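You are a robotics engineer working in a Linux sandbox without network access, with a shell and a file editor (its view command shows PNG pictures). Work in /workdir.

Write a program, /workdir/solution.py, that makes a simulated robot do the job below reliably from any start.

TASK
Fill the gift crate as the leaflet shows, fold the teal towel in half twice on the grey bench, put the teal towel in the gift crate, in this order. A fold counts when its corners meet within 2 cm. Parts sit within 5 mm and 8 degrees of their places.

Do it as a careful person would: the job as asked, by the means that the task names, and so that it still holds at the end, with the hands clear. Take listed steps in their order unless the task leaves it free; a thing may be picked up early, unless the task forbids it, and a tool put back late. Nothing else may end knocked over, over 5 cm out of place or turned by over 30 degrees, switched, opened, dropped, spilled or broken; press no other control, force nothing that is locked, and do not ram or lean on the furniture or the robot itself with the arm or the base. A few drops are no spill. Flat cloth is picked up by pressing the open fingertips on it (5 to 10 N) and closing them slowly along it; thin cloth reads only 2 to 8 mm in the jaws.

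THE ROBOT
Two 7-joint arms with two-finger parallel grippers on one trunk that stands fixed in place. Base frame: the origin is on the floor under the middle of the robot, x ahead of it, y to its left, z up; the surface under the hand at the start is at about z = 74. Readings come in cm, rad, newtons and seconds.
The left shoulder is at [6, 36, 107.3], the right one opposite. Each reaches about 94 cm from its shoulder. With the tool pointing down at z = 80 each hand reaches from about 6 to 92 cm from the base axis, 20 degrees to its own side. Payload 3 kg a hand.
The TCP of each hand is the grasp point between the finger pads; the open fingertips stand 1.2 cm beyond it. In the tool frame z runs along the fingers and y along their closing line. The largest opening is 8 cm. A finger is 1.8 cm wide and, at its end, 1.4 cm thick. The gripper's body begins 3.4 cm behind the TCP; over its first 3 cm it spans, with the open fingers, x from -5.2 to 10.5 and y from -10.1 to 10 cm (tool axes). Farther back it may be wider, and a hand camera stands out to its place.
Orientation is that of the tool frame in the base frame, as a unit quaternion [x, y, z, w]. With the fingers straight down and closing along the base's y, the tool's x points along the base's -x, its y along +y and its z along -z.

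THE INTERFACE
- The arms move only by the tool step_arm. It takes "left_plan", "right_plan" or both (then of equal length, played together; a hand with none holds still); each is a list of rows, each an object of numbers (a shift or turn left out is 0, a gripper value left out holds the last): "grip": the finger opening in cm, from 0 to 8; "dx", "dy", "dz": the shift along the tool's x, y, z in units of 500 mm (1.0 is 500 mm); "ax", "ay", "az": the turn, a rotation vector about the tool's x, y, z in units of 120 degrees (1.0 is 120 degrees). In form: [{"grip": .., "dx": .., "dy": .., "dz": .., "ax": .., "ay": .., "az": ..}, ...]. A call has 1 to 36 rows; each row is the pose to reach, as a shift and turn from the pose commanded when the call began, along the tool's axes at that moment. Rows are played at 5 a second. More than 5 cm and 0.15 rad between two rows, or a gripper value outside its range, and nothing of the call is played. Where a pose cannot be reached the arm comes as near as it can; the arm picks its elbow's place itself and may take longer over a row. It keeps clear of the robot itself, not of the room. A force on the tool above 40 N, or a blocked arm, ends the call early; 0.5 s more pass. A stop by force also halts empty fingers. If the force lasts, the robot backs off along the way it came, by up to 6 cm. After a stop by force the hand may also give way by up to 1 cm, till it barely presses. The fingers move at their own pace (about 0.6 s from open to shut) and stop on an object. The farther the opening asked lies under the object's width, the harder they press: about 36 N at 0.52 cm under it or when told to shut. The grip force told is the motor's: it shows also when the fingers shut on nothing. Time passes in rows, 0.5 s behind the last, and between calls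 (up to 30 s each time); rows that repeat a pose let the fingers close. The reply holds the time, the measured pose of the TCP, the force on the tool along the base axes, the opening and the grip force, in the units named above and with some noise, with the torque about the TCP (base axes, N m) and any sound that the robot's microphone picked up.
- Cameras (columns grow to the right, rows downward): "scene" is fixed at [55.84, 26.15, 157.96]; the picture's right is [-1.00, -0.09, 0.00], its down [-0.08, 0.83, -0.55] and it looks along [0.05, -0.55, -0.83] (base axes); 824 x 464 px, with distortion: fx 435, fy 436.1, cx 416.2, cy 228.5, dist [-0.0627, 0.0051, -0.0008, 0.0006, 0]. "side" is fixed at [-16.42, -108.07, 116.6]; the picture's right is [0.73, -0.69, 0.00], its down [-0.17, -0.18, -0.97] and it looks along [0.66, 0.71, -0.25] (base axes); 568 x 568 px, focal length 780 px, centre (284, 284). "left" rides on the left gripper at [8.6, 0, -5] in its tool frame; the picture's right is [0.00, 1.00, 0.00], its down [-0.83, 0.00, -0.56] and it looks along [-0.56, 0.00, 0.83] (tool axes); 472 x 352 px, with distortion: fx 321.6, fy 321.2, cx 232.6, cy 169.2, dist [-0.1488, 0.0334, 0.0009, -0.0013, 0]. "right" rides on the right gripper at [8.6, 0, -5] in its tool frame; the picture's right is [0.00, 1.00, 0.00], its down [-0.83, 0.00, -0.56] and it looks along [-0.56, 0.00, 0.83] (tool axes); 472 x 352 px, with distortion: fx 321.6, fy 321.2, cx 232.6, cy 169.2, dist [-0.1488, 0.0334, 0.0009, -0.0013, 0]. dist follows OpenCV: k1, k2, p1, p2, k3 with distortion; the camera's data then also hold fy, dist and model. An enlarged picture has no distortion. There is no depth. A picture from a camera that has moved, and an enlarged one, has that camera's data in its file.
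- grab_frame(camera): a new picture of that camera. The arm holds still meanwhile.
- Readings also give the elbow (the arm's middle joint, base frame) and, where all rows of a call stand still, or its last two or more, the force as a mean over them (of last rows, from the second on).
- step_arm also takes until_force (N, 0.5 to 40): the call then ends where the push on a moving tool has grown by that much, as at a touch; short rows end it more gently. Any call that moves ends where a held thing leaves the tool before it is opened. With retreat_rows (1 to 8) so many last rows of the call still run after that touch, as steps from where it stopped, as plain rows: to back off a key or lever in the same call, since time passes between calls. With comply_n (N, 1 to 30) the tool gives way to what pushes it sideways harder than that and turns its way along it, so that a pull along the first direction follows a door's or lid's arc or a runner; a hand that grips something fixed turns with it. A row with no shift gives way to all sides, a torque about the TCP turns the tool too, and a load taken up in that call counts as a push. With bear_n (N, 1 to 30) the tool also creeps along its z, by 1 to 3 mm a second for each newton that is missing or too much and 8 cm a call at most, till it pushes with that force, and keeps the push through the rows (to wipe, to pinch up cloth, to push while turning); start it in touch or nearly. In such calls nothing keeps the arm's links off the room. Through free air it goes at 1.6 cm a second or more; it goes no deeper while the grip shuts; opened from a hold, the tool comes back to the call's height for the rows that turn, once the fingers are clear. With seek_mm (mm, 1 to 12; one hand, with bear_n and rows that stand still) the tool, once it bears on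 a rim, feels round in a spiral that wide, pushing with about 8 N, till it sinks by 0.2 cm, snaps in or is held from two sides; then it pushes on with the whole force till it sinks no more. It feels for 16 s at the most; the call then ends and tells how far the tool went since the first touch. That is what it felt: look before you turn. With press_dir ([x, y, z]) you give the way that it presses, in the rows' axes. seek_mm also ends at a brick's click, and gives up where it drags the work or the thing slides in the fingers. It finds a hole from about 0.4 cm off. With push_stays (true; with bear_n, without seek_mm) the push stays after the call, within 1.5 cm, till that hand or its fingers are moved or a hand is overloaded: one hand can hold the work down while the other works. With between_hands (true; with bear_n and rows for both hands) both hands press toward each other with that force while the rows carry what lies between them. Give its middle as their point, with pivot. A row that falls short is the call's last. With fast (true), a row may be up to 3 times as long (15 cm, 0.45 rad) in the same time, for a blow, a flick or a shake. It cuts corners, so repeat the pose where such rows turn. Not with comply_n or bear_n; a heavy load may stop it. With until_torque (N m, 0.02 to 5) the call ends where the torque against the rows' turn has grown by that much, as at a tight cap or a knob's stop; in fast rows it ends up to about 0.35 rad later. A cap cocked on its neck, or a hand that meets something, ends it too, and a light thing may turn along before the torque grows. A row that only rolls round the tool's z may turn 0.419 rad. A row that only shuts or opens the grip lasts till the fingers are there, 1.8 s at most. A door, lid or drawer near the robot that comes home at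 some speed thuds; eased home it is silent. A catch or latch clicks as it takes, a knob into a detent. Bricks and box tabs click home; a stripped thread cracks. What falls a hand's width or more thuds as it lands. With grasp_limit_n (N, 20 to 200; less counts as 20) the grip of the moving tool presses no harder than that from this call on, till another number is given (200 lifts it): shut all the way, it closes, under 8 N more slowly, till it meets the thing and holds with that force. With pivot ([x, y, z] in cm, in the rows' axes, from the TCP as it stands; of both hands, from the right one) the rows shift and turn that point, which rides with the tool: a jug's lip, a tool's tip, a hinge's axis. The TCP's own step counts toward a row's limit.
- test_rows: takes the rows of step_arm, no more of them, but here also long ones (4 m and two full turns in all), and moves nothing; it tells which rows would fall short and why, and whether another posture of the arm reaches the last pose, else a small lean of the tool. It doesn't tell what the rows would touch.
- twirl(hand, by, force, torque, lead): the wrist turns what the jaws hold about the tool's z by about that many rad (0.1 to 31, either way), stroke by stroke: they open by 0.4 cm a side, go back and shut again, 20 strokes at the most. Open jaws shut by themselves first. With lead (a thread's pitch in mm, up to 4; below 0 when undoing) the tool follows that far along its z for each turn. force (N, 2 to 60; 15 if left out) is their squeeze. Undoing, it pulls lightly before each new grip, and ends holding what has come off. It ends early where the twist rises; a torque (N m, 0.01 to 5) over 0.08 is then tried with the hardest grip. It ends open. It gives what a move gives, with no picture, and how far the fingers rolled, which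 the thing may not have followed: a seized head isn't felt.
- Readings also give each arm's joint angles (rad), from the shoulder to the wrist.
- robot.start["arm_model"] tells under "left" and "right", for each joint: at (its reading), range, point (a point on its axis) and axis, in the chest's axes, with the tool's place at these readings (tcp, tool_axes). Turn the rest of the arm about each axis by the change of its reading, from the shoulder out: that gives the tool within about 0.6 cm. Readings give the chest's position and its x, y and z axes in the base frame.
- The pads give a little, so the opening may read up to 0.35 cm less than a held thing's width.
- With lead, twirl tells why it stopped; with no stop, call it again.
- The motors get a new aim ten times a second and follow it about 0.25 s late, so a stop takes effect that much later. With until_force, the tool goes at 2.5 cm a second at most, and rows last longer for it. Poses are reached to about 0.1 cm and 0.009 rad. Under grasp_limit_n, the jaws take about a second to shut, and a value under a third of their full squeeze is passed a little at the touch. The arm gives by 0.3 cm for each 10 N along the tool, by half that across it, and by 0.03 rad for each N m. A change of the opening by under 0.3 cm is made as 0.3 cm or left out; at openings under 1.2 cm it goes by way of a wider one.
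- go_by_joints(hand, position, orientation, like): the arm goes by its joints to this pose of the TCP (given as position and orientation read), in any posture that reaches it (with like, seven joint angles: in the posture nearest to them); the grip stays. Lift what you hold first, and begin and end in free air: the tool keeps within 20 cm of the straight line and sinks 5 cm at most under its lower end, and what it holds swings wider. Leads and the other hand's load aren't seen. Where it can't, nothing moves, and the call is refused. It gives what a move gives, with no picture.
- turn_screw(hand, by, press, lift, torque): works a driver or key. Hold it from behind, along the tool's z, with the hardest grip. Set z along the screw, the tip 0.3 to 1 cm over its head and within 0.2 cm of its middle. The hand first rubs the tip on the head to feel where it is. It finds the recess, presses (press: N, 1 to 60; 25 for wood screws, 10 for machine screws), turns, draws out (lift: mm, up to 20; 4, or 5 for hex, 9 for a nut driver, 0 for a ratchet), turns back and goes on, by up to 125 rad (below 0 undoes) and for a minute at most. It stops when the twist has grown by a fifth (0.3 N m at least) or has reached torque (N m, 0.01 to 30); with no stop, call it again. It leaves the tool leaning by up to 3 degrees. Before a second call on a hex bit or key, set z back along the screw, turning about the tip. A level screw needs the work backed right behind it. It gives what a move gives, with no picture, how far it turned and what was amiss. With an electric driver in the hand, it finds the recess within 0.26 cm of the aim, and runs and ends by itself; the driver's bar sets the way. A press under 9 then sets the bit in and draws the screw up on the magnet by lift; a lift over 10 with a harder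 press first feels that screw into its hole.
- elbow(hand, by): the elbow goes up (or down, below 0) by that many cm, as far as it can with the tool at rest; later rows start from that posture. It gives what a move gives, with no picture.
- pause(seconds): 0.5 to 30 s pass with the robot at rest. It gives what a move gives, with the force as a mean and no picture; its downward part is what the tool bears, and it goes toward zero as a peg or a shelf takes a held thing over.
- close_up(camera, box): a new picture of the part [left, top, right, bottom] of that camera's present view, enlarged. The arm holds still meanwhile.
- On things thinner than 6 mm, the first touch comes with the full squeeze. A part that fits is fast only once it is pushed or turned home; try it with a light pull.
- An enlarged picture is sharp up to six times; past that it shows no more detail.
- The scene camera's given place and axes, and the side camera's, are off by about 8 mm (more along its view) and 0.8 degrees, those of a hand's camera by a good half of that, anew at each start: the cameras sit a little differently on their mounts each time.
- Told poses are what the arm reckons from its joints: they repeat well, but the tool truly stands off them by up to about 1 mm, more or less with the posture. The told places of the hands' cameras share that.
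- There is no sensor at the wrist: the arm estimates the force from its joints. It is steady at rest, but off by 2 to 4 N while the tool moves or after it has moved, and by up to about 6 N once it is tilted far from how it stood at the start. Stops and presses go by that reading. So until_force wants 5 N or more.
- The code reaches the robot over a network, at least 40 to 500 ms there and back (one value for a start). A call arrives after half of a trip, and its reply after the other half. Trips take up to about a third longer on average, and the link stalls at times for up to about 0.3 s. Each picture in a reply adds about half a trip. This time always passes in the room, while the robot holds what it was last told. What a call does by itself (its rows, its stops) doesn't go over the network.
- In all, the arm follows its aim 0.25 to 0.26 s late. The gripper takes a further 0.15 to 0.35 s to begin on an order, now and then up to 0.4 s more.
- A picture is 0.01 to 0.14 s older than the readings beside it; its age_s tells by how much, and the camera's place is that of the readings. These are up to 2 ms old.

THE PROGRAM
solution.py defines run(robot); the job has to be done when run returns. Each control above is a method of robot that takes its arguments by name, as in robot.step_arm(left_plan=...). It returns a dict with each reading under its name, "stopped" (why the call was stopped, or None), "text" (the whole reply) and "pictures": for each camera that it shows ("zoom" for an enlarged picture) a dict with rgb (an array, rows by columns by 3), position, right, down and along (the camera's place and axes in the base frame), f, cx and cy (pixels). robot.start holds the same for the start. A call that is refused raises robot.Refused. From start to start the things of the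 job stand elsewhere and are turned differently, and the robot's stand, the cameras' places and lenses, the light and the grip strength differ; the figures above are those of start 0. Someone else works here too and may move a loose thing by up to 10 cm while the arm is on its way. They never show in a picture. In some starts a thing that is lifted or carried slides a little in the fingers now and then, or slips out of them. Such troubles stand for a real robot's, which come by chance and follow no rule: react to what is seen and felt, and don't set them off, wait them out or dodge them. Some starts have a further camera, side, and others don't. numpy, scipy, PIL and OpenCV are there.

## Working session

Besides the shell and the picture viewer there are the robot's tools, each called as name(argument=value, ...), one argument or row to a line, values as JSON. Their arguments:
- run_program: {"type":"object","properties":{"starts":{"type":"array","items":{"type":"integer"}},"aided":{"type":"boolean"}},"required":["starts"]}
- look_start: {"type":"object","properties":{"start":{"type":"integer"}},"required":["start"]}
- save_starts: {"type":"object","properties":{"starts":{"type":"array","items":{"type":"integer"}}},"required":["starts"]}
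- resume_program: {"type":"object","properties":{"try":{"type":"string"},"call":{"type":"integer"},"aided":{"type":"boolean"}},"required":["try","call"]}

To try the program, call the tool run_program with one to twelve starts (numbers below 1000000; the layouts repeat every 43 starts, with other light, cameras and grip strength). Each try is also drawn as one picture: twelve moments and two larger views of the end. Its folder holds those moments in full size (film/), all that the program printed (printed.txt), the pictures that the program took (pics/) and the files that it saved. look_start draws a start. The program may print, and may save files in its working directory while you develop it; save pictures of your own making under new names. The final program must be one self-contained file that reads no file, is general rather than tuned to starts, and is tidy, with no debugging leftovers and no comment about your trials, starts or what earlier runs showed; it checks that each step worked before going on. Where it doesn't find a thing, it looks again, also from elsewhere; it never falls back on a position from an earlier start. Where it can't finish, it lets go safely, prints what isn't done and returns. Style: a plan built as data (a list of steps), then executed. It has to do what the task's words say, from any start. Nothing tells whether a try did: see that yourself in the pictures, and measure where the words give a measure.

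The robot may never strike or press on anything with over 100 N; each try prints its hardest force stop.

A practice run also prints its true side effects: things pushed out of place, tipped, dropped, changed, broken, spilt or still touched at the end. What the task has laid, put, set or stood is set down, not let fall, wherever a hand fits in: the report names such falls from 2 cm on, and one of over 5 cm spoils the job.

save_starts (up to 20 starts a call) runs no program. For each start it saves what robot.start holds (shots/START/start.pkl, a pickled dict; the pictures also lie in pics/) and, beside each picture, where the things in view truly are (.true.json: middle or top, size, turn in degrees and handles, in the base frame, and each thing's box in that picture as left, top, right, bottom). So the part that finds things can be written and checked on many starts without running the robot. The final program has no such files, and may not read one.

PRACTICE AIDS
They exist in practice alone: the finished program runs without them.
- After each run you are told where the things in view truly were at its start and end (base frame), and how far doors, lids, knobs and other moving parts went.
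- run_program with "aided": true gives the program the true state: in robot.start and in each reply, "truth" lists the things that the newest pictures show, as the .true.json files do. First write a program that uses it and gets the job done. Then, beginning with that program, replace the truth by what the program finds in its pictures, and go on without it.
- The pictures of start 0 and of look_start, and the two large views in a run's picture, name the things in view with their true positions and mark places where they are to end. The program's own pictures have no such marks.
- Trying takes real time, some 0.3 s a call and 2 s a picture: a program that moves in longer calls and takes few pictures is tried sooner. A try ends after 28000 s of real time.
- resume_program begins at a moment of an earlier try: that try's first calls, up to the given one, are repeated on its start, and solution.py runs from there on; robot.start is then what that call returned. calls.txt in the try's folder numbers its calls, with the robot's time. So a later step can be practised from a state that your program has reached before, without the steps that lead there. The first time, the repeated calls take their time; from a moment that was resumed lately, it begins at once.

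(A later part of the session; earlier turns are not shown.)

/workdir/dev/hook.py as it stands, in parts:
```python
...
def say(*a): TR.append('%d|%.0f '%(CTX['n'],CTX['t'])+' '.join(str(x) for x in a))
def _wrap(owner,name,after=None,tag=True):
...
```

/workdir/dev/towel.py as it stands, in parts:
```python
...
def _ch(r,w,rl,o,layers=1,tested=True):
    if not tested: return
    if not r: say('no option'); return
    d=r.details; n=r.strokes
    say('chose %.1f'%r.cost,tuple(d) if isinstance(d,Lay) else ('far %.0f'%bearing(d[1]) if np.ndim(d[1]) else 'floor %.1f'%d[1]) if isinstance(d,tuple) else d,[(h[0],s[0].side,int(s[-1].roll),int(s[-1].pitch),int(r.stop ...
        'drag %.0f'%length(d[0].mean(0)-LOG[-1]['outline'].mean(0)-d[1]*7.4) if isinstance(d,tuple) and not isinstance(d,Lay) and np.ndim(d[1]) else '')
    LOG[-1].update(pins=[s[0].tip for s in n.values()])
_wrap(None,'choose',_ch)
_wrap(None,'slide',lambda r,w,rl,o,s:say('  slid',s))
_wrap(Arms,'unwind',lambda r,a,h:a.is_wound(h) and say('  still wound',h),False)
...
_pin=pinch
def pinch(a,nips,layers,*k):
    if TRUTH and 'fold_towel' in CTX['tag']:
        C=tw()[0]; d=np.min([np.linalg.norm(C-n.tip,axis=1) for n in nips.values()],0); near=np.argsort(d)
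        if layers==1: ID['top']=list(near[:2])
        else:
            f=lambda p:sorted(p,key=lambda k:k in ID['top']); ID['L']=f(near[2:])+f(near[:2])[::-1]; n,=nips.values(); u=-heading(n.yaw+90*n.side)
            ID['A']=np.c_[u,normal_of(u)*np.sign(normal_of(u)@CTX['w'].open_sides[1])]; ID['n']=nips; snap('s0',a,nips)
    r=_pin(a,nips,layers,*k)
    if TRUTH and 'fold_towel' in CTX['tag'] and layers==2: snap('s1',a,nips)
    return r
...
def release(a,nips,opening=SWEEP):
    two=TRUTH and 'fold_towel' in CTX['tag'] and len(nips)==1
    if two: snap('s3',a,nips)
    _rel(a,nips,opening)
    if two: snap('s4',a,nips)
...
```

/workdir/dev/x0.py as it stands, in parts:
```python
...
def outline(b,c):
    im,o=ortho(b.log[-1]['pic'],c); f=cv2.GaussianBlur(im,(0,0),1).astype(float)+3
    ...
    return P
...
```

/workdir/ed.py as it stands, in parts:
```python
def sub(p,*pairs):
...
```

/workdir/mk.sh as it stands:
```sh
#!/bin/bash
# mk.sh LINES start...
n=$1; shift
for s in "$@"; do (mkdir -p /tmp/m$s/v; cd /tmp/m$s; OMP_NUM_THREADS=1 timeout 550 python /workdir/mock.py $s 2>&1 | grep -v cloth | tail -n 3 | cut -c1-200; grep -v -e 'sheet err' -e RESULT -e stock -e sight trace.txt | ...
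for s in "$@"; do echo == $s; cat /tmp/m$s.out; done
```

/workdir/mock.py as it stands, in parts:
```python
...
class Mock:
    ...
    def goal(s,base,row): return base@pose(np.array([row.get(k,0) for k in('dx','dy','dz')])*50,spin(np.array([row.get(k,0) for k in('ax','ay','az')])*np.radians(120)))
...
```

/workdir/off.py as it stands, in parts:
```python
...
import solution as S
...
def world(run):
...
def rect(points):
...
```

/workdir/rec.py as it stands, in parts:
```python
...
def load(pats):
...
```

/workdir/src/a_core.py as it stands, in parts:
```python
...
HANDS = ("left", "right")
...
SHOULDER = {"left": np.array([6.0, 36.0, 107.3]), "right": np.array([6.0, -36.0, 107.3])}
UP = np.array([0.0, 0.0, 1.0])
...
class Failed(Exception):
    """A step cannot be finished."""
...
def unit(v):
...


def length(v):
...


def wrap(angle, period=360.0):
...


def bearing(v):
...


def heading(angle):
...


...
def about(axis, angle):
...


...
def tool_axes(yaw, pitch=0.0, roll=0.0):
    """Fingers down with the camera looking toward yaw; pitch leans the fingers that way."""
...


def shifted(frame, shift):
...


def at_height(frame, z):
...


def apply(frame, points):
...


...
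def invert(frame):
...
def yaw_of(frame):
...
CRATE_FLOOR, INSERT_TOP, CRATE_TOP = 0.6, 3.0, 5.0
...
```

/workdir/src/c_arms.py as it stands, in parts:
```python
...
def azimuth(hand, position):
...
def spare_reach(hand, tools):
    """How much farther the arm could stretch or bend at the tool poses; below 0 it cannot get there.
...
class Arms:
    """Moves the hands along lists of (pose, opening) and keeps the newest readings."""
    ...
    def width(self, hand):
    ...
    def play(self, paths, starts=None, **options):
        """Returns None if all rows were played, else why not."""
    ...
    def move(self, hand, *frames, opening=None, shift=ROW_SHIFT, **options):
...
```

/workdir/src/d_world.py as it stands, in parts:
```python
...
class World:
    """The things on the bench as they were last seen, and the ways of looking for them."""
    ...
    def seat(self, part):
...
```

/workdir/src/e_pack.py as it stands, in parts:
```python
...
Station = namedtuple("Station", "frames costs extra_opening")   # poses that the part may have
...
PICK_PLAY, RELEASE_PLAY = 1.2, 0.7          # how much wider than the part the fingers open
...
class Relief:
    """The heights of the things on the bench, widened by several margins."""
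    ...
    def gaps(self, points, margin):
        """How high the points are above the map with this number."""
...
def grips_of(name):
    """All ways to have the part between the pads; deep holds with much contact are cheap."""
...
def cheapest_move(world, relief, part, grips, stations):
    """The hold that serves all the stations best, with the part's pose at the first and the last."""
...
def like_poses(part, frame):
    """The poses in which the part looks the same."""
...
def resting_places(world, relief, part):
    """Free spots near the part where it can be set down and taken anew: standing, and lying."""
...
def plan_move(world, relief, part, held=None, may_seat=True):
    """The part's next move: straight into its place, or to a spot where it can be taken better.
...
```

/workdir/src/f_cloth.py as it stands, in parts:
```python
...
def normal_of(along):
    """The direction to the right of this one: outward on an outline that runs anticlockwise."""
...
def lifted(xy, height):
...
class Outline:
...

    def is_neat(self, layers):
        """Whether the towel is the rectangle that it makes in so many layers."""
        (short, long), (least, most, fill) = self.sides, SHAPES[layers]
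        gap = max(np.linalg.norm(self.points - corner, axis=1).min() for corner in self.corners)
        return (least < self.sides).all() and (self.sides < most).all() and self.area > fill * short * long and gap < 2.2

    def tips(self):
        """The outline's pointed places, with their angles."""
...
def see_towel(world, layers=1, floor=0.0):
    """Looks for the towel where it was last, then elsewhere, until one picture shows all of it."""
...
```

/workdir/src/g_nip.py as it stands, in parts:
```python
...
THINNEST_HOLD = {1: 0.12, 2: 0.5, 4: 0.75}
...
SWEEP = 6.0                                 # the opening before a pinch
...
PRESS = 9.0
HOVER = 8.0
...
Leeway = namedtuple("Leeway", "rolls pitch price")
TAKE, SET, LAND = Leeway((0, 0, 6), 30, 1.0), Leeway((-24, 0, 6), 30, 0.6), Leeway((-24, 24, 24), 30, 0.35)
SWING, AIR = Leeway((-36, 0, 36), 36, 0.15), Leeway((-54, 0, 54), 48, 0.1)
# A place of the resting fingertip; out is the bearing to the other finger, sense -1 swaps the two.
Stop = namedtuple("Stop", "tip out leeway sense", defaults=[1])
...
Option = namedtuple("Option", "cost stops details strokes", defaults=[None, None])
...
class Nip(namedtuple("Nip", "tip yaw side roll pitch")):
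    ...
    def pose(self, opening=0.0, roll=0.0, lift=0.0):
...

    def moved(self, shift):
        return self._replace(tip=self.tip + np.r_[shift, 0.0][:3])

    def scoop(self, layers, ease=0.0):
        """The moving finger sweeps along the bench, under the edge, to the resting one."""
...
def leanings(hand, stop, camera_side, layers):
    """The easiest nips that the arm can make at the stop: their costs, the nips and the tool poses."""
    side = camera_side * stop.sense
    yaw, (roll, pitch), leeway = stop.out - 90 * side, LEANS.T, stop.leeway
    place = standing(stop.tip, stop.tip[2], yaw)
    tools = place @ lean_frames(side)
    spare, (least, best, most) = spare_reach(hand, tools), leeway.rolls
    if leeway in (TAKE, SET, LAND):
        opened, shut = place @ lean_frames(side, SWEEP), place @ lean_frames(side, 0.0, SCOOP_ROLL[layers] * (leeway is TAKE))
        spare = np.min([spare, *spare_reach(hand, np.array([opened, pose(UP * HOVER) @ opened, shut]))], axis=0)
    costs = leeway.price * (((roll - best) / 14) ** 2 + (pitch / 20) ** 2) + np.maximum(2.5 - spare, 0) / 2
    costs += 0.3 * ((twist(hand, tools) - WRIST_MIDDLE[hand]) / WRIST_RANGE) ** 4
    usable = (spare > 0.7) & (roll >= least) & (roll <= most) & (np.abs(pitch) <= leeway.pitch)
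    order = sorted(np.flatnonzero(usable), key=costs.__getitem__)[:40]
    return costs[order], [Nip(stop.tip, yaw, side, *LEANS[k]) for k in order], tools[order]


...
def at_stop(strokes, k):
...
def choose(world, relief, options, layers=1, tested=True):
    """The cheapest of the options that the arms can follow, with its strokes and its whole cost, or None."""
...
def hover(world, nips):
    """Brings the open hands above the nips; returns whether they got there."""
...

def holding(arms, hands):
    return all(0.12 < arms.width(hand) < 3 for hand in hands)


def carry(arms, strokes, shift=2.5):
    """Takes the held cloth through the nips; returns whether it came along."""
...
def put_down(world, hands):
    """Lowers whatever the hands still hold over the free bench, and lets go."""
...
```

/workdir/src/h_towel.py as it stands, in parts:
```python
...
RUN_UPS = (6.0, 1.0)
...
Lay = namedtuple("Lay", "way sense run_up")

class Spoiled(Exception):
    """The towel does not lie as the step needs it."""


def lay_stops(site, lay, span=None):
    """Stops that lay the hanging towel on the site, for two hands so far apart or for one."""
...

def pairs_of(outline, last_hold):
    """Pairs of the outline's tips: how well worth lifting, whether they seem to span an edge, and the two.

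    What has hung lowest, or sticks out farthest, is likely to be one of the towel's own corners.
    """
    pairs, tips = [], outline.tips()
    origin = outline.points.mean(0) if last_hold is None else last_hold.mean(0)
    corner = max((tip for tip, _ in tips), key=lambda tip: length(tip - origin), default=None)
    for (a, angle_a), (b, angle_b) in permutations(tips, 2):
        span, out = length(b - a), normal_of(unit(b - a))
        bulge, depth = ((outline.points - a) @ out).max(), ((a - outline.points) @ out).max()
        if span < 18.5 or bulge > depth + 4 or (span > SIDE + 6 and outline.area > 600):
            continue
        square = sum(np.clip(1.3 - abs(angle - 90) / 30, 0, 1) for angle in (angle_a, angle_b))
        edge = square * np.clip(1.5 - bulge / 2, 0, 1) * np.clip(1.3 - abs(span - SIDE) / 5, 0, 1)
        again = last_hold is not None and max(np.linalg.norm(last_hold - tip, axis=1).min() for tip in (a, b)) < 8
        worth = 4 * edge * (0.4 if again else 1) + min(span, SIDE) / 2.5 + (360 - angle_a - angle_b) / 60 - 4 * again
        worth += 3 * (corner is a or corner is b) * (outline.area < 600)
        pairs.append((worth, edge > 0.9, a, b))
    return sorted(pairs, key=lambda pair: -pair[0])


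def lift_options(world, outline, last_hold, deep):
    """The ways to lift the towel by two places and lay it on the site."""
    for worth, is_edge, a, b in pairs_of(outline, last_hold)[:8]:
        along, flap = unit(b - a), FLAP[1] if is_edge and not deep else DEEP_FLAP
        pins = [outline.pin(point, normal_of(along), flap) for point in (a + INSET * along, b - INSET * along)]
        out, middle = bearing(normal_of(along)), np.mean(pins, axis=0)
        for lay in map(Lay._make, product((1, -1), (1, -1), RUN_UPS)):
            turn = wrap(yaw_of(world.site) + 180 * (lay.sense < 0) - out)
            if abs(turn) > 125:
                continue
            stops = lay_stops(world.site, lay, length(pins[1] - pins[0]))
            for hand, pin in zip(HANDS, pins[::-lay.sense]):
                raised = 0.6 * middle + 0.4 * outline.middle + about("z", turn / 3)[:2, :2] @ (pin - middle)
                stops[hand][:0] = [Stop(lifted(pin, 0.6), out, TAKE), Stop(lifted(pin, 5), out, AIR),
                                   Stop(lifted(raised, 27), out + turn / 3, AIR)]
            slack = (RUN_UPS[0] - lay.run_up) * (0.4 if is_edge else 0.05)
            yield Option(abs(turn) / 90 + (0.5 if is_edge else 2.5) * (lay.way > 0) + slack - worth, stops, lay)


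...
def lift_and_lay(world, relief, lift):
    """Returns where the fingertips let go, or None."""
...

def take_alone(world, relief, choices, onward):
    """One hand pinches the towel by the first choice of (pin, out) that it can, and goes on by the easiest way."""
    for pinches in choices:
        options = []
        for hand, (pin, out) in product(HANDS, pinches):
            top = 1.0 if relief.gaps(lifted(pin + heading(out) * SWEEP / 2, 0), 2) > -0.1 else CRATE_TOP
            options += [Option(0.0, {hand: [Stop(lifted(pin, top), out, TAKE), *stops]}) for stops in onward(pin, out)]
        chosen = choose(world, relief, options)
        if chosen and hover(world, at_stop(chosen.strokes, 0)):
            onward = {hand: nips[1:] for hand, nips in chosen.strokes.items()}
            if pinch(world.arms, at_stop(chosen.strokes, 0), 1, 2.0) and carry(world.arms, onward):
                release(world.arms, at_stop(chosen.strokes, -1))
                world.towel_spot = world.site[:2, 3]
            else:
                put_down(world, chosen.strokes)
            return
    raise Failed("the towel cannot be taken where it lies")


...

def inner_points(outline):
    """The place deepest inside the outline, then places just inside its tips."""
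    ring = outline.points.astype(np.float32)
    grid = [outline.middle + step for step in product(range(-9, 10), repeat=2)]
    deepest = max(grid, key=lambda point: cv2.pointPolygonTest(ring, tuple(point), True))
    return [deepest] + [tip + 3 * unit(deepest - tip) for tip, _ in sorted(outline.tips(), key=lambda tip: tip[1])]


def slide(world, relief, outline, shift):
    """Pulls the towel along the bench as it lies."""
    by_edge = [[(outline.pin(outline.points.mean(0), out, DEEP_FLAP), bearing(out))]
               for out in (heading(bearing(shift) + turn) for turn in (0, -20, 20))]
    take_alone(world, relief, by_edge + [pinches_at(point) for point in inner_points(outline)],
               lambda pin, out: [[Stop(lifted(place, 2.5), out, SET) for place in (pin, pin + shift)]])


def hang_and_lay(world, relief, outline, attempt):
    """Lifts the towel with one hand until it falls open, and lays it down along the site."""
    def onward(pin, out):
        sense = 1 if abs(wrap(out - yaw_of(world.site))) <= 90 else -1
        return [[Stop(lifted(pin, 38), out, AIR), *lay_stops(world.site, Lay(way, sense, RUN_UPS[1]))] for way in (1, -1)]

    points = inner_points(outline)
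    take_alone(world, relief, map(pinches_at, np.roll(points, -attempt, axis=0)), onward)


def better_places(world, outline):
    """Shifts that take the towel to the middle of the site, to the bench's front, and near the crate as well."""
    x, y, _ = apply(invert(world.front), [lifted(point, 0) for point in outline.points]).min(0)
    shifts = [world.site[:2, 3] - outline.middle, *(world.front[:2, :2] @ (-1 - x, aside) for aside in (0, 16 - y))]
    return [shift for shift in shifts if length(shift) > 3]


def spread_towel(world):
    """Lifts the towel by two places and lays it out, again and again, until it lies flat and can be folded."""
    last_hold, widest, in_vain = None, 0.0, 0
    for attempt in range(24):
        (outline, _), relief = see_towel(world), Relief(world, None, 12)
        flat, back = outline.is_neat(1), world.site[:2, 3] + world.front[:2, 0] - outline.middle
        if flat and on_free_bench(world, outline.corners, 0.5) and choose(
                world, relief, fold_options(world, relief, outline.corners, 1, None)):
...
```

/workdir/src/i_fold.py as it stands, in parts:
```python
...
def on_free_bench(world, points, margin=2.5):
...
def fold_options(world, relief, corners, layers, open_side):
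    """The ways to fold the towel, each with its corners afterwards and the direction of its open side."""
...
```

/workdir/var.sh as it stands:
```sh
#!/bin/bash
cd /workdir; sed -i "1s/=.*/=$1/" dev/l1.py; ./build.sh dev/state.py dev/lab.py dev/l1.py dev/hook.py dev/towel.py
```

View /workdir/v/a.png

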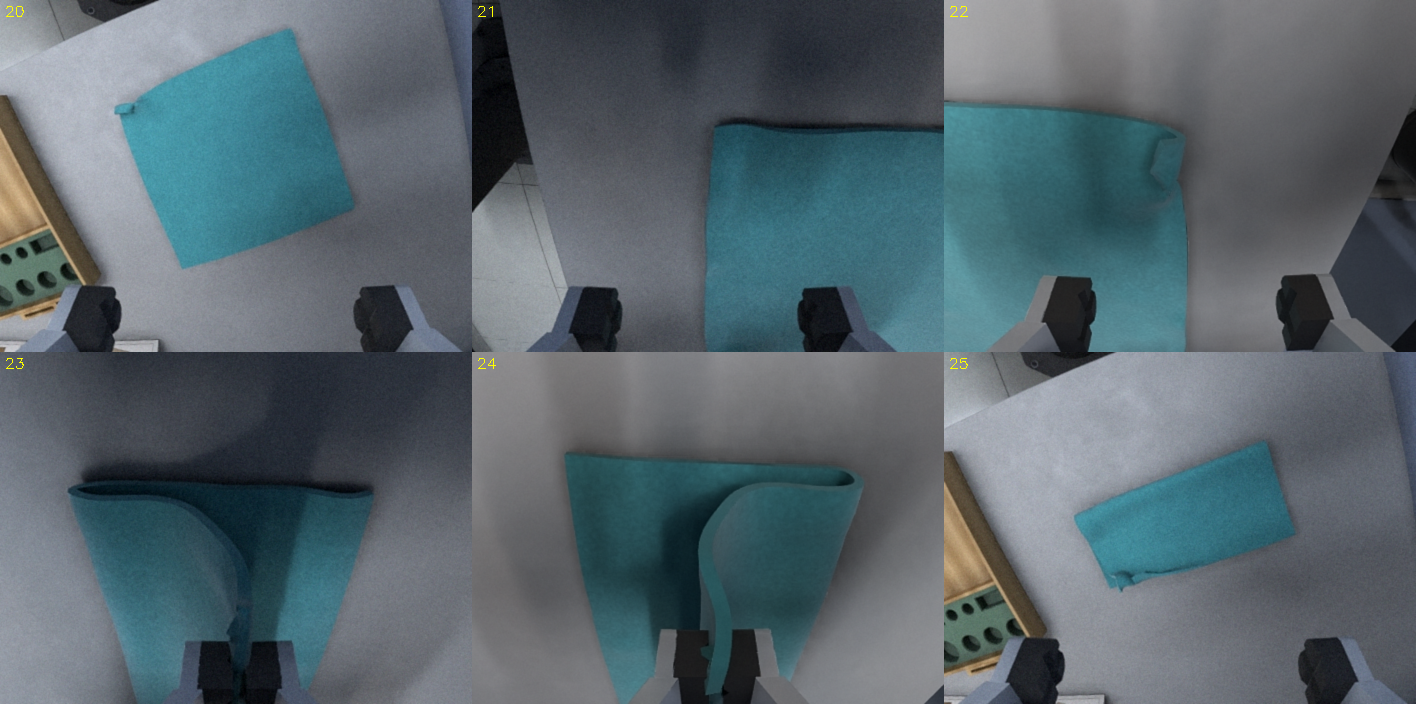

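```bash
cd /workdir && cp -r src bak/src9
python - <<'E'
from ed import sub
sub('src/f_cloth.py',
(('    def moved(self, shift):','    def is_neat'),''))
sub('src/g_nip.py',
('''SWING, AIR = Leeway((-36, 0, 36), 36, 0.15), Leeway((-54, 0, 54), 48, 0.1)''','''PUSH, SWING, AIR = Leeway((0, 0, 0), 30, 0.3), Leeway((-36, 0, 36), 36, 0.15), Leeway((-54, 0, 54), 48, 0.1)'''),
('if leeway in (TAKE, SET, LAND):','if leeway not in (SWING, AIR):'),
(('def pinch(','def holding'),'''def come_down(arms, starts, clearance):
    """Lowers the open fingertips onto the cloth, which may lie so much higher than at the poses."""
    for lift, options in ((clearance + 2, {}), (clearance, dict(shift=0.7))):
        above = {hand: [shifted(start, UP * lift)] for hand, start in starts.items()}
        if arms.play(arms.paths(above, SWEEP, **options), until_force=12):
            break
    arms.play({hand: [(start, SWEEP)] * round(4 + 3 * clearance) for hand, start in starts.items()}, starts, bear_n=PRESS)


def pinch(arms, nips, layers, clearance=0.3):
    """Presses the fingertips on the cloth and closes them; where one catches on the bench, once more with less dip."""
    for ease in (0.0, 0.15):
        paths = {hand: nip.scoop(layers, ease) for hand, nip in nips.items()}
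        starts = {hand: path[0][0] for hand, path in paths.items()}
        come_down(arms, starts, clearance)
        if not arms.play({hand: path + path[-1:] * 3 for hand, path in paths.items()}, starts, bear_n=PRESS):
            return holding(arms, nips) and min(arms.width(hand) for hand in nips) > THINNEST_HOLD[layers]
    return False


'''))
sub('src/h_towel.py',
('''class Spoiled(Exception):''','''class Motion(namedtuple("Motion", "pivot turn goal")):
    """Turns things on the bench about the pivot, and takes that to the goal."""

    def of(self, points):
        return (points - self.pivot) @ about("z", self.turn)[:2, :2].T + self.goal


class Spoiled(Exception):'''),
('def pairs_of(outline, last_hold):','def pairs_of(outline, last_hold, in_vain):'),
('/ 60 - 4 * again\n','/ 60\n'),
('''        worth += 3 * (corner is a or corner is b) * (outline.area < 600)
''','''        worth += 3 * (corner is a or corner is b) * (outline.area < 600) - (4 + 2 * in_vain) * again
'''),
('''def lift_options(world, outline, last_hold, deep):
    """The ways to lift the towel by two places and lay it on the site."""
    for worth, is_edge, a, b in pairs_of(outline, last_hold)[:8]:
''','''def lift_options(world, outline, pairs, deep):
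    """The ways to lift the towel by two places and lay it on the site."""
    for worth, is_edge, a, b in pairs:
'''),
(('def take_alone(',None),'''def inner_points(outline):
    """The place deepest inside the outline, then places just inside its tips."""
    ring = outline.points.astype(np.float32)
    grid = [outline.middle + step for step in product(range(-9, 10), repeat=2)]
    deepest = max(grid, key=lambda point: cv2.pointPolygonTest(ring, tuple(point), True))
    return [deepest] + [tip + 3 * unit(deepest - tip) for tip, _ in sorted(outline.tips(), key=lambda tip: tip[1])]


def hang_and_lay(world, relief, outline, attempt):
    """Lifts the towel with one hand until it falls open, and lays it down along the site."""
    for point in np.roll(inner_points(outline), -attempt, axis=0):
        top, options = 1.0 if relief.gaps(lifted(point, 0), 2) > -0.1 else CRATE_TOP, []
        for hand, out, way in product(HANDS, range(0, 360, 45), (1, -1)):
            pin, sense = point - heading(out) * SWEEP / 2, 1 if abs(wrap(out - yaw_of(world.site))) <= 90 else -1
            options.append(Option(0.0, {hand: [Stop(lifted(pin, top), out, TAKE), Stop(lifted(pin, 38), out, AIR),
                                               *lay_stops(world.site, Lay(way, sense, RUN_UPS[1]))]}))
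        chosen = choose(world, relief, options)
        if chosen and hover(world, at_stop(chosen.strokes, 0)):
            onward = {hand: nips[1:] for hand, nips in chosen.strokes.items()}
            if pinch(world.arms, at_stop(chosen.strokes, 0), 1, 2.0) and carry(world.arms, onward):
                release(world.arms, at_stop(chosen.strokes, -1))
                world.towel_spot = world.site[:2, 3]
            else:
                put_down(world, chosen.strokes)
            return
    raise Failed("the towel cannot be taken where it lies")


def shove_options(world, outline, motion, cost=0.0):
    """The ways to move the towel as it lies, under the open fingertips; it turns well clear of the crate."""
    spot = inner_points(outline)[0]
    room = apply(invert(world.front), world.site[:3, 3])[1] - 11 - np.linalg.norm(outline.points - spot, axis=1).max()
    turning = world.site[:2, 3] - min(room, 0) * world.front[:2, 1]
    course = list(zip((spot, turning, turning, turning, motion.of(spot)), np.array((0, 0, 0.5, 1, 1)) * motion.turn))
    for hand, out in product(HANDS, range(0, 180, 45)) if on_free_bench(world, [spot, motion.of(spot)]) else ():
        yield Option(cost, {hand: [Stop(lifted(place - heading(out + turn) * SWEEP / 2, 0.6), out + turn, PUSH)
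                                   for place, turn in course]}, motion)


def shove(world, option):
    arms, ((hand, nips),) = world.arms, option.strokes.items()
    if hover(world, {hand: nips[0]}):
        come_down(arms, {hand: nips[0].pose(SWEEP)}, 2.0)
        for nip in nips[1:]:
            path = arms.paths({hand: [at_height(nip.pose(SWEEP), arms.pose(hand)[2, 3])]}, shift=1.5)[hand]
            if arms.play({hand: [(arms.pose(hand), None)] * 4 + path}, bear_n=7):
                break
        world.towel_spot = arms.pose(hand)[:2, 3]
        arms.move(hand, shifted(arms.pose(hand), UP * HOVER))


def to_front(world, a, b):
    """The motion that brings the line from a to b to the site's front."""
    turn = wrap(yaw_of(world.site) + 180 - bearing(normal_of(b - a)))
    return Motion((a + b) / 2, turn, apply(world.site, (-14.0, 0, 0))[:2])


def spread_towel(world):
    """Lifts the towel by two places and lays it out, again and again, until it lies flat and can be folded."""
    last_hold, widest, in_vain, shoved = None, 0.0, 0, False
    for attempt in range(24):
        (outline, _), relief = see_towel(world), Relief(world, None, 12)
        flat = outline.is_neat(1)
        if flat and on_free_bench(world, outline.corners, 0.5) and choose(
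                world, relief, fold_options(world, relief, outline.corners, 1, None)):
            return
        if not shoved:
            widest, in_vain = max(widest, outline.area), 0 if outline.area > widest + 40 else in_vain + 1
        pairs = pairs_of(outline, last_hold, in_vain)
        options = list(lift_options(world, outline, pairs[:8], last_hold is None and not flat))
        for worth, _, a, b in () if shoved else pairs[:3]:
            motion = to_front(world, a, b)
            options += shove_options(world, outline, motion, abs(motion.turn) / 180 - worth + (-9 if flat else 4))
        chosen = choose(world, relief, options) if in_vain <= 5 else None
        shoved = chosen is not None and isinstance(chosen.details, Motion)
        if shoved:
            shove(world, chosen)
            last_hold = None if last_hold is None else chosen.details.of(last_hold)
        elif chosen:
            last_hold = lift_and_lay(world, relief, chosen)
        else:
            hang_and_lay(world, relief, outline, attempt)
            last_hold, widest = None, 0.0
    raise Failed("the towel does not come flat")


'''))
s=open('dev/towel.py').read()
s=s.replace("_wrap(None,'slide',lambda r,w,rl,o,s:say('  slid',s))","_wrap(None,'shove',lambda r,w,o:say('  SHOVED %.0f'%o.details.turn,o.details.goal-o.details.pivot))")
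s=s.replace("tuple(d) if isinstance(d,Lay) else (","tuple(d) if isinstance(d,Lay) else 'shove' if isinstance(d,Motion) else (").replace("and not isinstance(d,Lay) and","and not isinstance(d,(Lay,Motion)) and")
open('dev/towel.py','w').write(s)
E
grep -n "copy" src/*.py | head; ./build.sh dev/hook.py dev/towel.py dev/only.py
cat > /tmp/t1.py <<'E'
import sys; sys.path.insert(0,'/workdir')
from off import *
import time
w,L=world('069_start8')
class O(Outline):
    def __init__(s,p):
        s.points=p; s.area=cv2.contourArea(p.astype(np.float32)); s.corners=rect(p); s.middle=s.corners.mean(0)
rl=Relief(w,None,12); last=None
for i in (17,18,19,20,22,26,27,28,34):
    o=O(L[i]['outline']); last=None if i in(17,26) else apply(w.site,[(-11.6,12,0),(-11.6,-12,0)])[:,:2]
    t=time.time(); P=pairs_of(o,last,0); opts=list(lift_options(w,o,P[:8],last is None))
    for worth,_,a,b in P[:3]:
        m=to_front(w,a,b); opts+=shove_options(w,o,m,abs(m.turn)/180-worth+4)
    c=S.choose(w,rl,opts,1,False)
    print(i,[(round(p[0],1),p[2]-o.middle,p[3]-o.middle) for p in P[:3]],'\n  ->',round(c.cost,1),c.details,'%.1fs'%(time.time()-t))
E
python /tmp/t1.py
```

```text
src/a_core.py:7:from copy import copy
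src/b_sight.py:248:            camera.mount = moved[6:].copy()
src/e_pack.py:187:        tools = straight.copy()
17 [(np.float64(15.4), array([ 9.9, -6.6]), array([-3. , 12.6])), (np.float64(14.1), array([-3. , 12.6]), array([-0.9, -7.8])), (np.float64(10.6), array([-8.3,  2. ]), array([ 9.9, -6.6]))] 
  -> -10.5 Motion(pivot=array([76.8, 11.7]), turn=145.83918656625974, goal=array([57.9, 12.4])) 1.3s
18 [(np.float64(19.4), array([16.8, -7. ]), array([-5.1, 13. ])), (np.float64(18.3), array([ -6.1, -16.6]), array([16.8, -7. ])), (np.float64(16.0), array([16.8, -7. ]), array([-7.5,  2.8]))] 
  -> -14.7 Motion(pivot=array([67.9, 16.8]), turn=132.21330528749797, goal=array([57.9, 12.4])) 2.3s
19 [(np.float64(20.4), array([17.8, -5.1]), array([-3.5, 14.1])), (np.float64(17.6), array([ -4.7, -16.5]), array([17.8, -5.1])), (np.float64(14.1), array([-3.5, 14.1]), array([ -4.7, -16.5]))] 
  -> -15.6 Motion(pivot=array([67.5, 17.1]), turn=132.09837100681034, goal=array([57.9, 12.4])) 1.2s
20 [(np.float64(18.1), array([11.4, -1.9]), array([-11.9,  15.1])), (np.float64(17.5), array([ -9.3, -16.7]), array([11.4, -1.9])), (np.float64(13.4), array([-11.9,  15.1]), array([ -9.3, -16.7]))] 
  -> -13.4 Motion(pivot=array([67.8, 19.2]), turn=126.22292691473422, goal=array([57.9, 12.4])) 1.3s
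22 [(np.float64(17.0), array([-10.1, -16.2]), array([10.3, -1.5])), (np.float64(15.5), array([-9.3, 17.2]), array([-10.1, -16.2])), (np.float64(14.2), array([10.3, -1.5]), array([-9.3, 17.2]))] 
  -> -13.6 Lay(way=-1, sense=-1, run_up=1.0) 1.4s
26 [(np.float64(17.3), array([-14.6,  -2.8]), array([14.6,  2.4])), (np.float64(17.3), array([14.6,  2.4]), array([-14.6,  -2.8])), (np.float64(15.4), array([-14.6,  -2.8]), array([10.3, -6.4]))] 
  -> -12.9 Motion(pivot=array([69.9, 15.6]), turn=79.79919347313592, goal=array([57.9, 12.4])) 3.3s
27 [(np.float64(21.9), array([18.4, -7. ]), array([ 6.1, 18.9])), (np.float64(15.1), array([ -4. , -18.4]), array([18.4, -7. ])), (np.float64(14.0), array([18.4, -7. ]), array([-5.7, 13.3]))] 
  -> -17.0 Motion(pivot=array([75.5, 19. ]), turn=154.36196820119028, goal=array([57.9, 12.4])) 0.2s
28 [(np.float64(22.3), array([18.8, -5.4]), array([ 5.4, 19.9])), (np.float64(22.1), array([ -5.1, -20.3]), array([18.8, -5.4])), (np.float64(14.1), array([18.8, -5.4]), array([-6.1, 13.4]))] 
  -> -17.4 Motion(pivot=array([69.5,  1.5]), turn=-122.03373220664349, goal=array([57.9, 12.4])) 2.3s
34 [(np.float64(22.5), array([ -5.8, -20. ]), array([19.2, -5.8])), (np.float64(22.4), array([19.2, -5.8]), array([ 5.7, 19.9])), (np.float64(14.1), array([19.2, -5.8]), array([-4.4, 13.8]))] 
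  -> -17.8 Motion(pivot=array([68. ,  4.6]), turn=-119.75433347398268, goal=array([57.9, 12.4])) 2.2s
```

```bash
cd /workdir && grep -n "copy(" src/*.py | head -3; python rec.py 2s 068 069; ./mk.sh 0 8 20
```

```text
src/b_sight.py:248:            camera.mount = moved[6:].copy()
src/e_pack.py:187:        tools = straight.copy()
068_5  w0.86 flap 3.1 3.9 held 3.0 0.3 L1 -0.6 0.1, -0.6 0.1, -22.6 -1.3, -22.4 -1.3, rel 3.2 3.2 F2 h1.5 a -0.1 0.5 -0.8 l 0.8 1.3 0.5 z 3.3
069_0 1.0 1.0 w0.68 flap 2.5 3.9 held 3.0 0.3 L1 -0.6 0.0, -0.6 0.0, -0.5 0.2, -0.2 0.2, rel 0.7 5.9 F2 h0.7 a 0.5 0.6 0.1 l -0.5 -0.0 -0.4 z 2.5
069_1 4.0 1.0 w0.70 flap 2.7 3.7 held 3.5 1.8 L1 -0.5 0.2, -0.5 0.2, -0.5 0.2, 0.1 0.2, rel 2.2 1.7 F2 h1.7 a 0.7 0.8 -0.9 l -0.6 -0.7 -0.7 z 2.3
069_10 1.0 0.0 w0.81 flap 2.2 3.7 held 2.6 0.3 L1 -0.6 0.1, -0.6 0.1, -0.5 0.2, -0.3 0.2, rel 0.7 5.9 F2 h1.6 a 1.5 1.3 1.3 l -0.4 -0.2 -0.8 z 2.3
069_14 4.0 0.0 w0.78 flap 2.7 3.9 held 3.4 0.5 L1 -0.4 0.1, -0.4 0.1, 0.1 0.2, 0.6 0.1, rel 2.1 3.6 F2 h1.2 a 0.8 1.0 -0.1 l 0.0 -0.1 -0.5 z 2.5
069_17 1.0 1.0 w0.62 flap 2.2 3.5 held 2.6 1.1 L1 -0.3 0.0, -0.3 0.0, -0.1 0.2, 0.0 0.2, rel 1.3 1.6 F2 h2.1 a 0.7 0.4 -1.4 l -0.0 -0.2 0.2 z 2.8
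069_18 1.0 0.0 w0.76 flap 2.4 3.8 held 3.1 0.3 L1 -0.4 -0.1, -0.4 -0.1, -0.3 0.1, -0.1 0.2, rel 0.4 5.1 F2 h1.3 a 0.7 0.8 0.3 l 0.6 1.0 0.4 z 2.5
069_22 4.0 0.0 w0.78 flap 2.4 3.8 held 3.4 2.2 L1 -0.4 0.1, -0.3 0.1, -0.3 0.2, 0.2 0.0, rel 2.2 2.0 F2 h1.7 a 0.4 0.2 -1.2 l -0.5 -0.4 0.0 z 2.5
069_29 4.0 0.0 w0.81 flap 2.6 3.6 held 3.4 2.6 L1 -0.4 0.1, -0.4 0.1, -0.2 0.1, 0.3 0.1, rel 2.4 1.9 F2 h1.5 a 0.5 0.4 -0.9 l 0.0 -0.1 0.5 z 2.4
069_3 4.0 1.0
069_4 1.0 0.0 w0.76 flap 3.0 3.9 held 3.0 0.3 L1 -0.7 0.0, -0.7 0.0, -0.5 0.1, -0.2 0.2, rel 0.9 5.2 F2 h1.3 a 0.1 0.9 -0.3 l 0.7 0.5 0.0 z 2.3
069_6 1.0 1.0 w1.09 flap 3.7 3.8 held 3.5 0.3 L1 -0.4 0.0, -0.4 0.0, 0.6 -0.1, 1.6 -0.1, rel 2.9 5.1 F2 h1.8 a -0.3 0.5 -1.0 l 0.5 0.3 1.1 z 2.9
069_8 4.0 1.0
== 8
calls 196 pics 35 64s
== 20
calls 196 pics 35 64s
```

```bash
cd /workdir && cat rec.py; cut -d' ' -f2- runs/054_start11/trace.txt | cut -c1-150 | sed -n 1,45p
```

```text
import glob,sys,numpy as np
def load(pats):
    R={}
    for d in sorted(sum([glob.glob('runs/%s*'%p) for p in pats],[])):
        r={}
        try: T=open(d+'/trace.txt').read().split('\n')
        except Exception: continue
        for l in T:
            t=l.split()
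            if len(t)>2 and t[1]=='R': r.setdefault(t[2],[]).append(np.array([float(x) for x in t[3:]]))
        R[d[5:8]+'_'+d.split('start')[1]]=r
    return R
f=lambda a:' '.join('%.1f'%x for x in np.ravel(a))
if __name__=='__main__':
    for k,r in load(sys.argv[2:]).items():
        g=lambda t:r[t][-1]
        o=[k,f(g('V')) if 'V' in r else '']
        if '1' in sys.argv[1] and 'F1' in r: o+=['F1',f(g('F1')[:4])]
        if 's' in sys.argv[1] and 's4' in r:
            P=[g('s%d'%i)[:8].reshape(4,2) for i in range(5)]
            o+=['w%.2f'%g('s1')[10],'flap',f(-P[0][2:,0]),'held',f(g('s1')[8:10]),'L1',*[f(p[0]-P[0][0])+',' for p in P[1:]],'rel',f(P[4][2:,0]-P[3][2:,0])]
        if '2' in sys.argv[1] and 'F2' in r: o+=['F2 h'+f(g('F2')[0]),'a',f(g('F2')[1:7:2]),'l',f(g('F2')[2:7:2]),'z',f(g('F2')[-1])]
        if 'c' in sys.argv[1] and 'CR' in r: o+=['CR h'+f(g('CR')[0]),'a',f(g('CR')[1:7:2]),'l',f(g('CR')[2:7:2])]
        print(*o)
stock right worst (0.30058688953639756, 'scent roller')
gift card c0.2 w6.0 [ 0.35  0.   -3.  ] tw3 l0 tw-13 l0 direct dz0.0
hand crea c4.4 w4.4 [0.35 0.   0.  ] tw5 l0 tw6 l0 direct dz1.2
lotion bo c1.9 w3.2 [ 0.  0. -3.] tw-27 l18 tw17 l18 direct dz0.0
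  STOP ['relocate_crate'] stopped in row 8 (right hand): the held thing left the tool; the commanded pose is now the measured one
  RELOCATED crate
lotion bo c0.3 w0.1 [ 0.03  0.   -3.  ] tw0 l18 tw0 l18 direct REPLAN dz0.0
  unconfirmed [] lotion bo err [13.49 -1.13  3.2 ] tilt 0/90 LOG 24
  LOCATED lotion bo crate xy [-0.86  0.82  2.2 ] axis [ 1.    0.06 -0.  ] err [ 0.02 -0.12  0.  ] tilt 90/90  LOG 30
lotion bo c11.9 w3.2 [-0.35  0.   -4.5 ] tw-16 l0 tw-40 l0 REST dz0.6
lotion bo c12.0 w3.2 [-0.35  0.   -4.5 ] tw-40 l0 tw-40 l0 REST dz0.6
lotion bo c12.0 w3.2 [-0.35  0.   -4.5 ] tw-40 l0 tw40 l0 REST dz0.6
  STOP ['bring'] stopped in row 12 (right hand): the held thing left the tool; the commanded pose is now the measured one
  LOST lotion bo 0.0
  LOCATED lotion bo crate xy [  2.12 -18.15   1.59] axis [ 0.92  0.39 -0.  ] err [ 0.05 -0.14 -0.01] tilt 90/90  LOG 46
lotion bo c13.0 w3.2 [-0.7  0.  -3.6] tw20 l9 tw39 l8 REST dz0.6
lotion bo c12.0 w3.2 [-0.35  0.   -4.5 ] tw40 l0 tw40 l0 REST dz0.6
lotion bo c12.0 w3.2 [-0.35  0.   -4.5 ] tw40 l0 tw-40 l0 REST dz0.6
lotion bo c12.0 w3.2 [-0.35  0.   -4.5 ] tw-40 l0 tw40 l0 REST dz0.6
lotion bo c12.0 w3.2 [-0.35  0.   -4.5 ] tw40 l0 tw40 l0 REST dz0.6
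lotion bo c12.0 w3.2 [-0.35  0.   -4.5 ] tw40 l0 tw40 l0 REST dz0.6
lotion bo c12.0 w3.2 [-0.35  0.   -4.5 ] tw40 l0 tw40 l0 REST dz0.6
lotion bo c12.0 w3.2 [-0.35  0.   -4.5 ] tw40 l0 tw40 l0 REST dz0.6
end
```

```bash
cd /workdir && cat mklab.py; cat dev/drop.py; sed -n 1,303p src/a_core.py | grep -n -A32 "^Part\b\|^PARTS" | head -60
```

```text
import sys,pickle,re,numpy as np
run=sys.argv[1]; L=pickle.load(open(f'runs/{run}/log.pkl','rb')); t=open(f'runs/{run}/trace.txt').read()
m=re.search(r'site \[(.*?)\] (\S+) front \[(.*?)\] (\S+)',t); f=lambda s:[float(x) for x in s.split()]
mounts={l['cam']:l['mount'].tolist() for l in L}; packer=re.search(r'stock (\w+)',t).group(1)
open('dev/state.py','w').write(f'''
def restore(robot):
    w=World(Arms(robot)); w.packer={packer!r}
    for h,m in {mounts}.items(): w.cameras[h].mount=np.array(m); w.cameras[h].calibrated=True
    P={ {k:v.round(4).tolist() for k,v in L[-1]['poses'].items()} }
    for b in (w.crate,w.holder,*w.parts.values()): b.pose=np.array(P[b.name]) if b.name in P else None
    w.front=standing({f(m.group(3))},BENCH_Z,{m.group(4)}); w.site=w.front@standing({f(m.group(1))},0,{m.group(2)}); w.towel_spot=w.site[:2,3]
    return w
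''')
_mv=Arms.move; _br=bring; DR={}
def bring(world,relief,part,move,hold):
    if 'rng' not in DR: DR['rng']=np.random.default_rng(int(abs(world.arms.robot.start['left_position'][0])*100)); DR['who']=set(DR['rng'].choice(list(PARTS)[1:],NDROP,replace=False))
    DR['now']=part.name in DR['who']; DR['who'].discard(part.name); DR['w']=move.width
    return _br(world,relief,part,move,hold)
def _move(s,hand,*frames,**k):
    if DR.get('now') and len(frames)>2:
        DR['now']=False; P=s.paths({hand:frames},None,3.2)[hand]; n=max(1,int(len(P)*DR['rng'].uniform(.0,.75)))
        say('  DROP at',n,'of',len(P)); s.play({hand:P[:n]+[(f,min(8,DR['w']+1)) for f,_ in P[n:n+3]]}); s.grip(hand,0); return 'dropped'
    return _mv(s,hand,*frames,**k)
Arms.move=_move
NDROP=3
168:Part = namedtuple("Part", "solids seat stock")
169:PARTS = {
170-    "gift card": Part(carton(0.3, 6.0, 9.0, "orange"), (16.6, 0.0, 2.8), (14.8, 0.0)),
171-    "hand cream jar": Part([cylinder(2.2, (0, 4.4), "pink", 0.25)], (12.48, -7.4, 1.0), (-12.9, 2.7)),
172-    "lotion bottle": Part(bottle("white"), (12.48, -1.7, 1.0), (3.8, 3.2)),
173-    "body wash bottle": Part(bottle("black"), (12.48, 3.2, 1.0), (9.5, 0.0)),
174-    "shampoo bottle": Part(bottle("green"), (12.48, 8.1, 1.0), (3.8, -3.2)),
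175-    "nail brush carton": Part(carton(2.0, 5.6, 5.2, "blue"), (6.47, -7.1, 1.0), (-7.1, -2.5)),
176-    "lip balm": Part([cylinder(0.95, (0, 6.6), "red", 0.15)], (6.47, 1.7, 1.0), (-12.9, -4.0)),
177-    "scent roller": Part([cylinder(0.95, (0, 8.0), "purple", 0.15)], (6.47, -1.9, 1.0), (-7.1, 4.2)),
178-    "soap carton": Part(carton(2.2, 5.8, 6.2, "yellow"), (6.47, 7.0, 1.0), (-1.9, 0.0)),
179-}
180-CARD = "gift card"
181-SEAM = {"hand cream jar": 1.1, "lip balm": 2.05, "scent roller": 2.0}       # below the top
182-CRATE_FLOOR, INSERT_TOP, CRATE_TOP = 0.6, 3.0, 5.0
183-BAY = np.array([[-16.7, -10.5], [3.7, 10.5]])       # the towel's compartment
184-HOLDER_FLOOR, HOLDER_TOP = 0.4, 1.6
185-
186-
187-def pocket(part, xy, z, play, colour):
188-    """The rim of the pocket that takes the part."""
189-    foot = part.solids[0]
190-    return Solid(foot.round, np.array([*xy, z]), (foot.half + play) * (1, 1, 0), colour, 0.0)
191-
192-
193-def make_crate():
194-    walls = (0, CRATE_TOP)
195-    solids = [box((-17.3, 15.9), (-11.1, 11.1), (0, CRATE_FLOOR), "wood"),
196-              box((-17.3, 15.9), (-11.1, -10.5), walls, "wood"),
197-              box((-17.3, 15.9), (10.5, 11.1), walls, "wood"),
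198-              box((-17.3, -16.7), (-11.1, 11.1), walls, "wood"),
199-              box((15.3, 15.9), (-11.1, 11.1), walls, "wood"),
200-              box((15.9, 17.3), (-4.0, 4.0), walls, "wood"),
201-              box((3.7, 4.27), (-10.5, 10.5), (0, 3.6), "wood"),
```

```bash
cd /workdir && cat > /tmp/t2.py <<'E'
import sys; sys.path.insert(0,'/workdir')
from off import *
import time
L=pickle.load(open('runs/054_start11/log.pkl','rb'))
m=Mock(11); w=World(Arms(m)); w.packer='right'
for i in (30,len(L)-1):
    P=L[i]['poses']
    for b in (w.crate,w.holder,*w.parts.values()): b.pose=P.get(b.name)
    p=w.parts['lotion bottle']; rl=Relief(w,p); seat=w.seat(p)
    print('crate',w.crate.pose[:3,3],yaw_of(w.crate.pose),'seat',seat[:3,3],'dist',length((seat[:3,3]-SHOULDER['right'])[:2]),'part',p.middle,p.pose[:3,2],length((p.middle-SHOULDER['right'])[:2]))
    for name,c in (('seat',seat[:3,3]+UP*6),('part',p.middle)):
        az=azimuth('right',c)
        print(name,[(pt,round(float(spare_reach('right',pose(c,tool_axes(az+y,pt)))),1)) for y in (0,) for pt in range(-60,61,10)])
    mv=plan_move(w,rl,p); print(mv.cost,mv.direct)
    R=resting_places(w,rl,p); print([ (len(s.frames),s.frames[0][:3,3]) for s in R])
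    here=Station(np.array(like_poses(p,p.pose)),0.,PICK_PLAY)
    for s in R: print(cheapest_move(w,rl,p,grips_of(p.name),[here,s]).cost)
E
python /tmp/t2.py; sed -n 1,167p src/a_core.py
```

```text
crate [61.6 -9.9 74. ] 5.909075999321787 seat [ 74.1 -10.4  75. ] dist 72.810408073809 part [60.6 -9.2 76.2] [ 1.   0.2 -0. ] 60.82881528623837
seat [(-60, -14.8), (-50, -11.3), (-40, -7.6), (-30, -3.7), (-20, 0.2), (-10, 4.1), (0, 7.7), (10, 10.9), (20, 11.4), (30, 6.1), (40, 1.1), (50, -3.7), (60, -8.0)]
part [(-60, -3.6), (-50, 0.1), (-40, 3.9), (-30, 7.8), (-20, 11.7), (-10, 15.4), (0, 15.6), (10, 10.4), (20, 5.2), (30, -0.1), (40, -5.1), (50, -10.0), (60, -14.3)]
11.86489188710333 False
[(36, array([ 65.5, -27.8,  74. ])), (48, array([ 62.8, -24.3,  75.6]))]
inf
10.265338377565772
crate [61.6 -9.9 74. ] 5.847305022136312 seat [ 74.2 -10.3  75. ] dist 72.84848197741395 part [ 65.5 -27.7  75.7] [0.7 0.7 0. ] 60.08215476557374
seat [(-60, -14.8), (-50, -11.3), (-40, -7.6), (-30, -3.7), (-20, 0.2), (-10, 4.0), (0, 7.6), (10, 10.9), (20, 11.4), (30, 6.2), (40, 1.1), (50, -3.6), (60, -8.0)]
part [(-60, -2.9), (-50, 0.7), (-40, 4.5), (-30, 8.5), (-20, 12.3), (-10, 16.1), (0, 15.2), (10, 10.0), (20, 4.7), (30, -0.5), (40, -5.6), (50, -10.4), (60, -14.8)]
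12.028540542381636 False
[(36, array([ 65.5, -27.7,  74. ])), (48, array([ 62.8, -24.3,  75.6]))]
inf
10.429048843462665
"""Fills the gift crate, folds the teal towel twice and lays it in the crate.

Lengths are in cm, angles in degrees, and poses are 4 x 4 matrices in the base frame.
"""
from collections import namedtuple
from contextlib import suppress
from copy import copy
from functools import lru_cache
from itertools import combinations, permutations, product

import cv2
import numpy as np
from scipy.spatial.transform import Rotation

BENCH_Z = 74.0
HANDS = ("left", "right")
SIGN = {"left": 1, "right": -1}
SHOULDER = {"left": np.array([6.0, 36.0, 107.3]), "right": np.array([6.0, -36.0, 107.3])}
UP = np.array([0.0, 0.0, 1.0])
FINGERS_DOWN = np.diag([-1.0, 1.0, -1.0])
TIP = 1.2                                   # fingertips beyond the TCP
LENS = np.array([8.6, 0.0, -5.0])           # hand camera, tool frame


class Failed(Exception):
    """A step cannot be finished."""


# ---------------------------------------------------------------- geometry

def unit(v):
    v = np.asarray(v, float)
    return v / np.maximum(np.linalg.norm(v, axis=-1, keepdims=True), 1e-9)


def length(v):
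    return float(np.linalg.norm(v))


def wrap(angle, period=360.0):
    return (angle + period / 2) % period - period / 2


def bearing(v):
    return float(np.degrees(np.arctan2(v[1], v[0])))


def heading(angle):
    return np.array([np.cos(np.radians(angle)), np.sin(np.radians(angle))])


def spin(vector):
    """Rotation matrix of a rotation vector in rad."""
    return cv2.Rodrigues(np.asarray(vector, float))[0]


def spin_vector(matrix):
    return Rotation.from_matrix(matrix).as_rotvec()


def about(axis, angle):
    return spin(np.eye(3)["xyz".index(axis)] * np.radians(angle))


def pose(position=(0, 0, 0), axes=np.eye(3)):
    out = np.eye(4)
    out[:3, :3], out[:3, 3] = axes, position
    return out


def standing(xy, z, yaw):
    return pose([xy[0], xy[1], z], about("z", yaw))


def tool_axes(yaw, pitch=0.0, roll=0.0):
    """Fingers down with the camera looking toward yaw; pitch leans the fingers that way."""
    return about("z", yaw) @ about("x", roll) @ about("y", -pitch) @ FINGERS_DOWN


def shifted(frame, shift):
    return pose(frame[:3, 3] + shift, frame[:3, :3])


def at_height(frame, z):
    return shifted(frame, UP * (z - frame[2, 3]))


def apply(frame, points):
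    return np.asarray(points, float) @ frame[:3, :3].T + frame[:3, 3]


def apply_each(frames, points):
    return points @ frames[:, :3, :3].transpose(0, 2, 1) + frames[:, None, :3, 3]


def invert(frame):
    return pose(-frame[:3, :3].T @ frame[:3, 3], frame[:3, :3].T)


def yaw_of(frame):
    return bearing(frame[:3, 0])


def tilt_of(frame):
    return float(np.degrees(np.arccos(np.clip(frame[2, 2], -1, 1))))


# ---------------------------------------------------------------- shapes of the things

Solid = namedtuple("Solid", "round centre half colour bevel")


def box(x, y, z, colour):
    span = np.sort(np.array([x, y, z], float), axis=1)
    return Solid(False, span.mean(1), (span[:, 1] - span[:, 0]) / 2, colour, 0.0)


def cylinder(radius, z, colour, bevel=0.0, at=(0.0, 0.0)):
    return Solid(True, np.array([*at, (z[0] + z[1]) / 2]),
                 np.array([radius, radius, (z[1] - z[0]) / 2]), colour, bevel)


def carton(thick, wide, tall, colour):
    return [box((-thick / 2, thick / 2), (-wide / 2, wide / 2), (0, tall), colour)]


def bottle(colour):
    return [cylinder(1.6, (0, 5.5), colour, 0.25), cylinder(1.6, (5.5, 7.15), colour, 0.9),
            cylinder(1.1, (7.15, 8.8), "cap", 0.15)]


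class Body:
    """A rigid thing made of boxes and cylinders; its origin is the middle of its underside."""

    def __init__(self, name, solids, frame=None, rims=()):
        self.name, self.solids, self.pose, self.rims = name, solids, frame, list(rims)
        self.round = solids[0].round
        self.half = solids[0].half
        self.height = max(s.centre[2] + s.half[2] for s in solids)

    def at(self, frame):
        return Body(self.name, self.solids, frame, self.rims)

    @property
    def middle(self):
        return apply(self.pose, UP * self.height / 2)

    def turned(self, axes):
        """The pose after a turn about the middle, given in the body's own axes."""
        return self.pose @ pose(UP * self.height / 2, axes) @ pose(-UP * self.height / 2)

    def distance(self, points):
        """Signed distance of the points from the surface."""
        local = apply(invert(self.pose), points)
        nearest = np.inf
        for solid in self.solids:
            p = np.abs(local - solid.centre)
            if solid.round:
                q = np.stack([np.hypot(p[..., 0], p[..., 1]), p[..., 2]], -1) - solid.half[1:]
            else:
                q = p - solid.half
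            outside = np.linalg.norm(np.maximum(q, 0), axis=-1)
            nearest = np.minimum(nearest, outside + np.minimum(q.max(-1), 0))
        return nearest


# name: solids, place in the crate (x toward the card slot, y to the left), place in the holder
```

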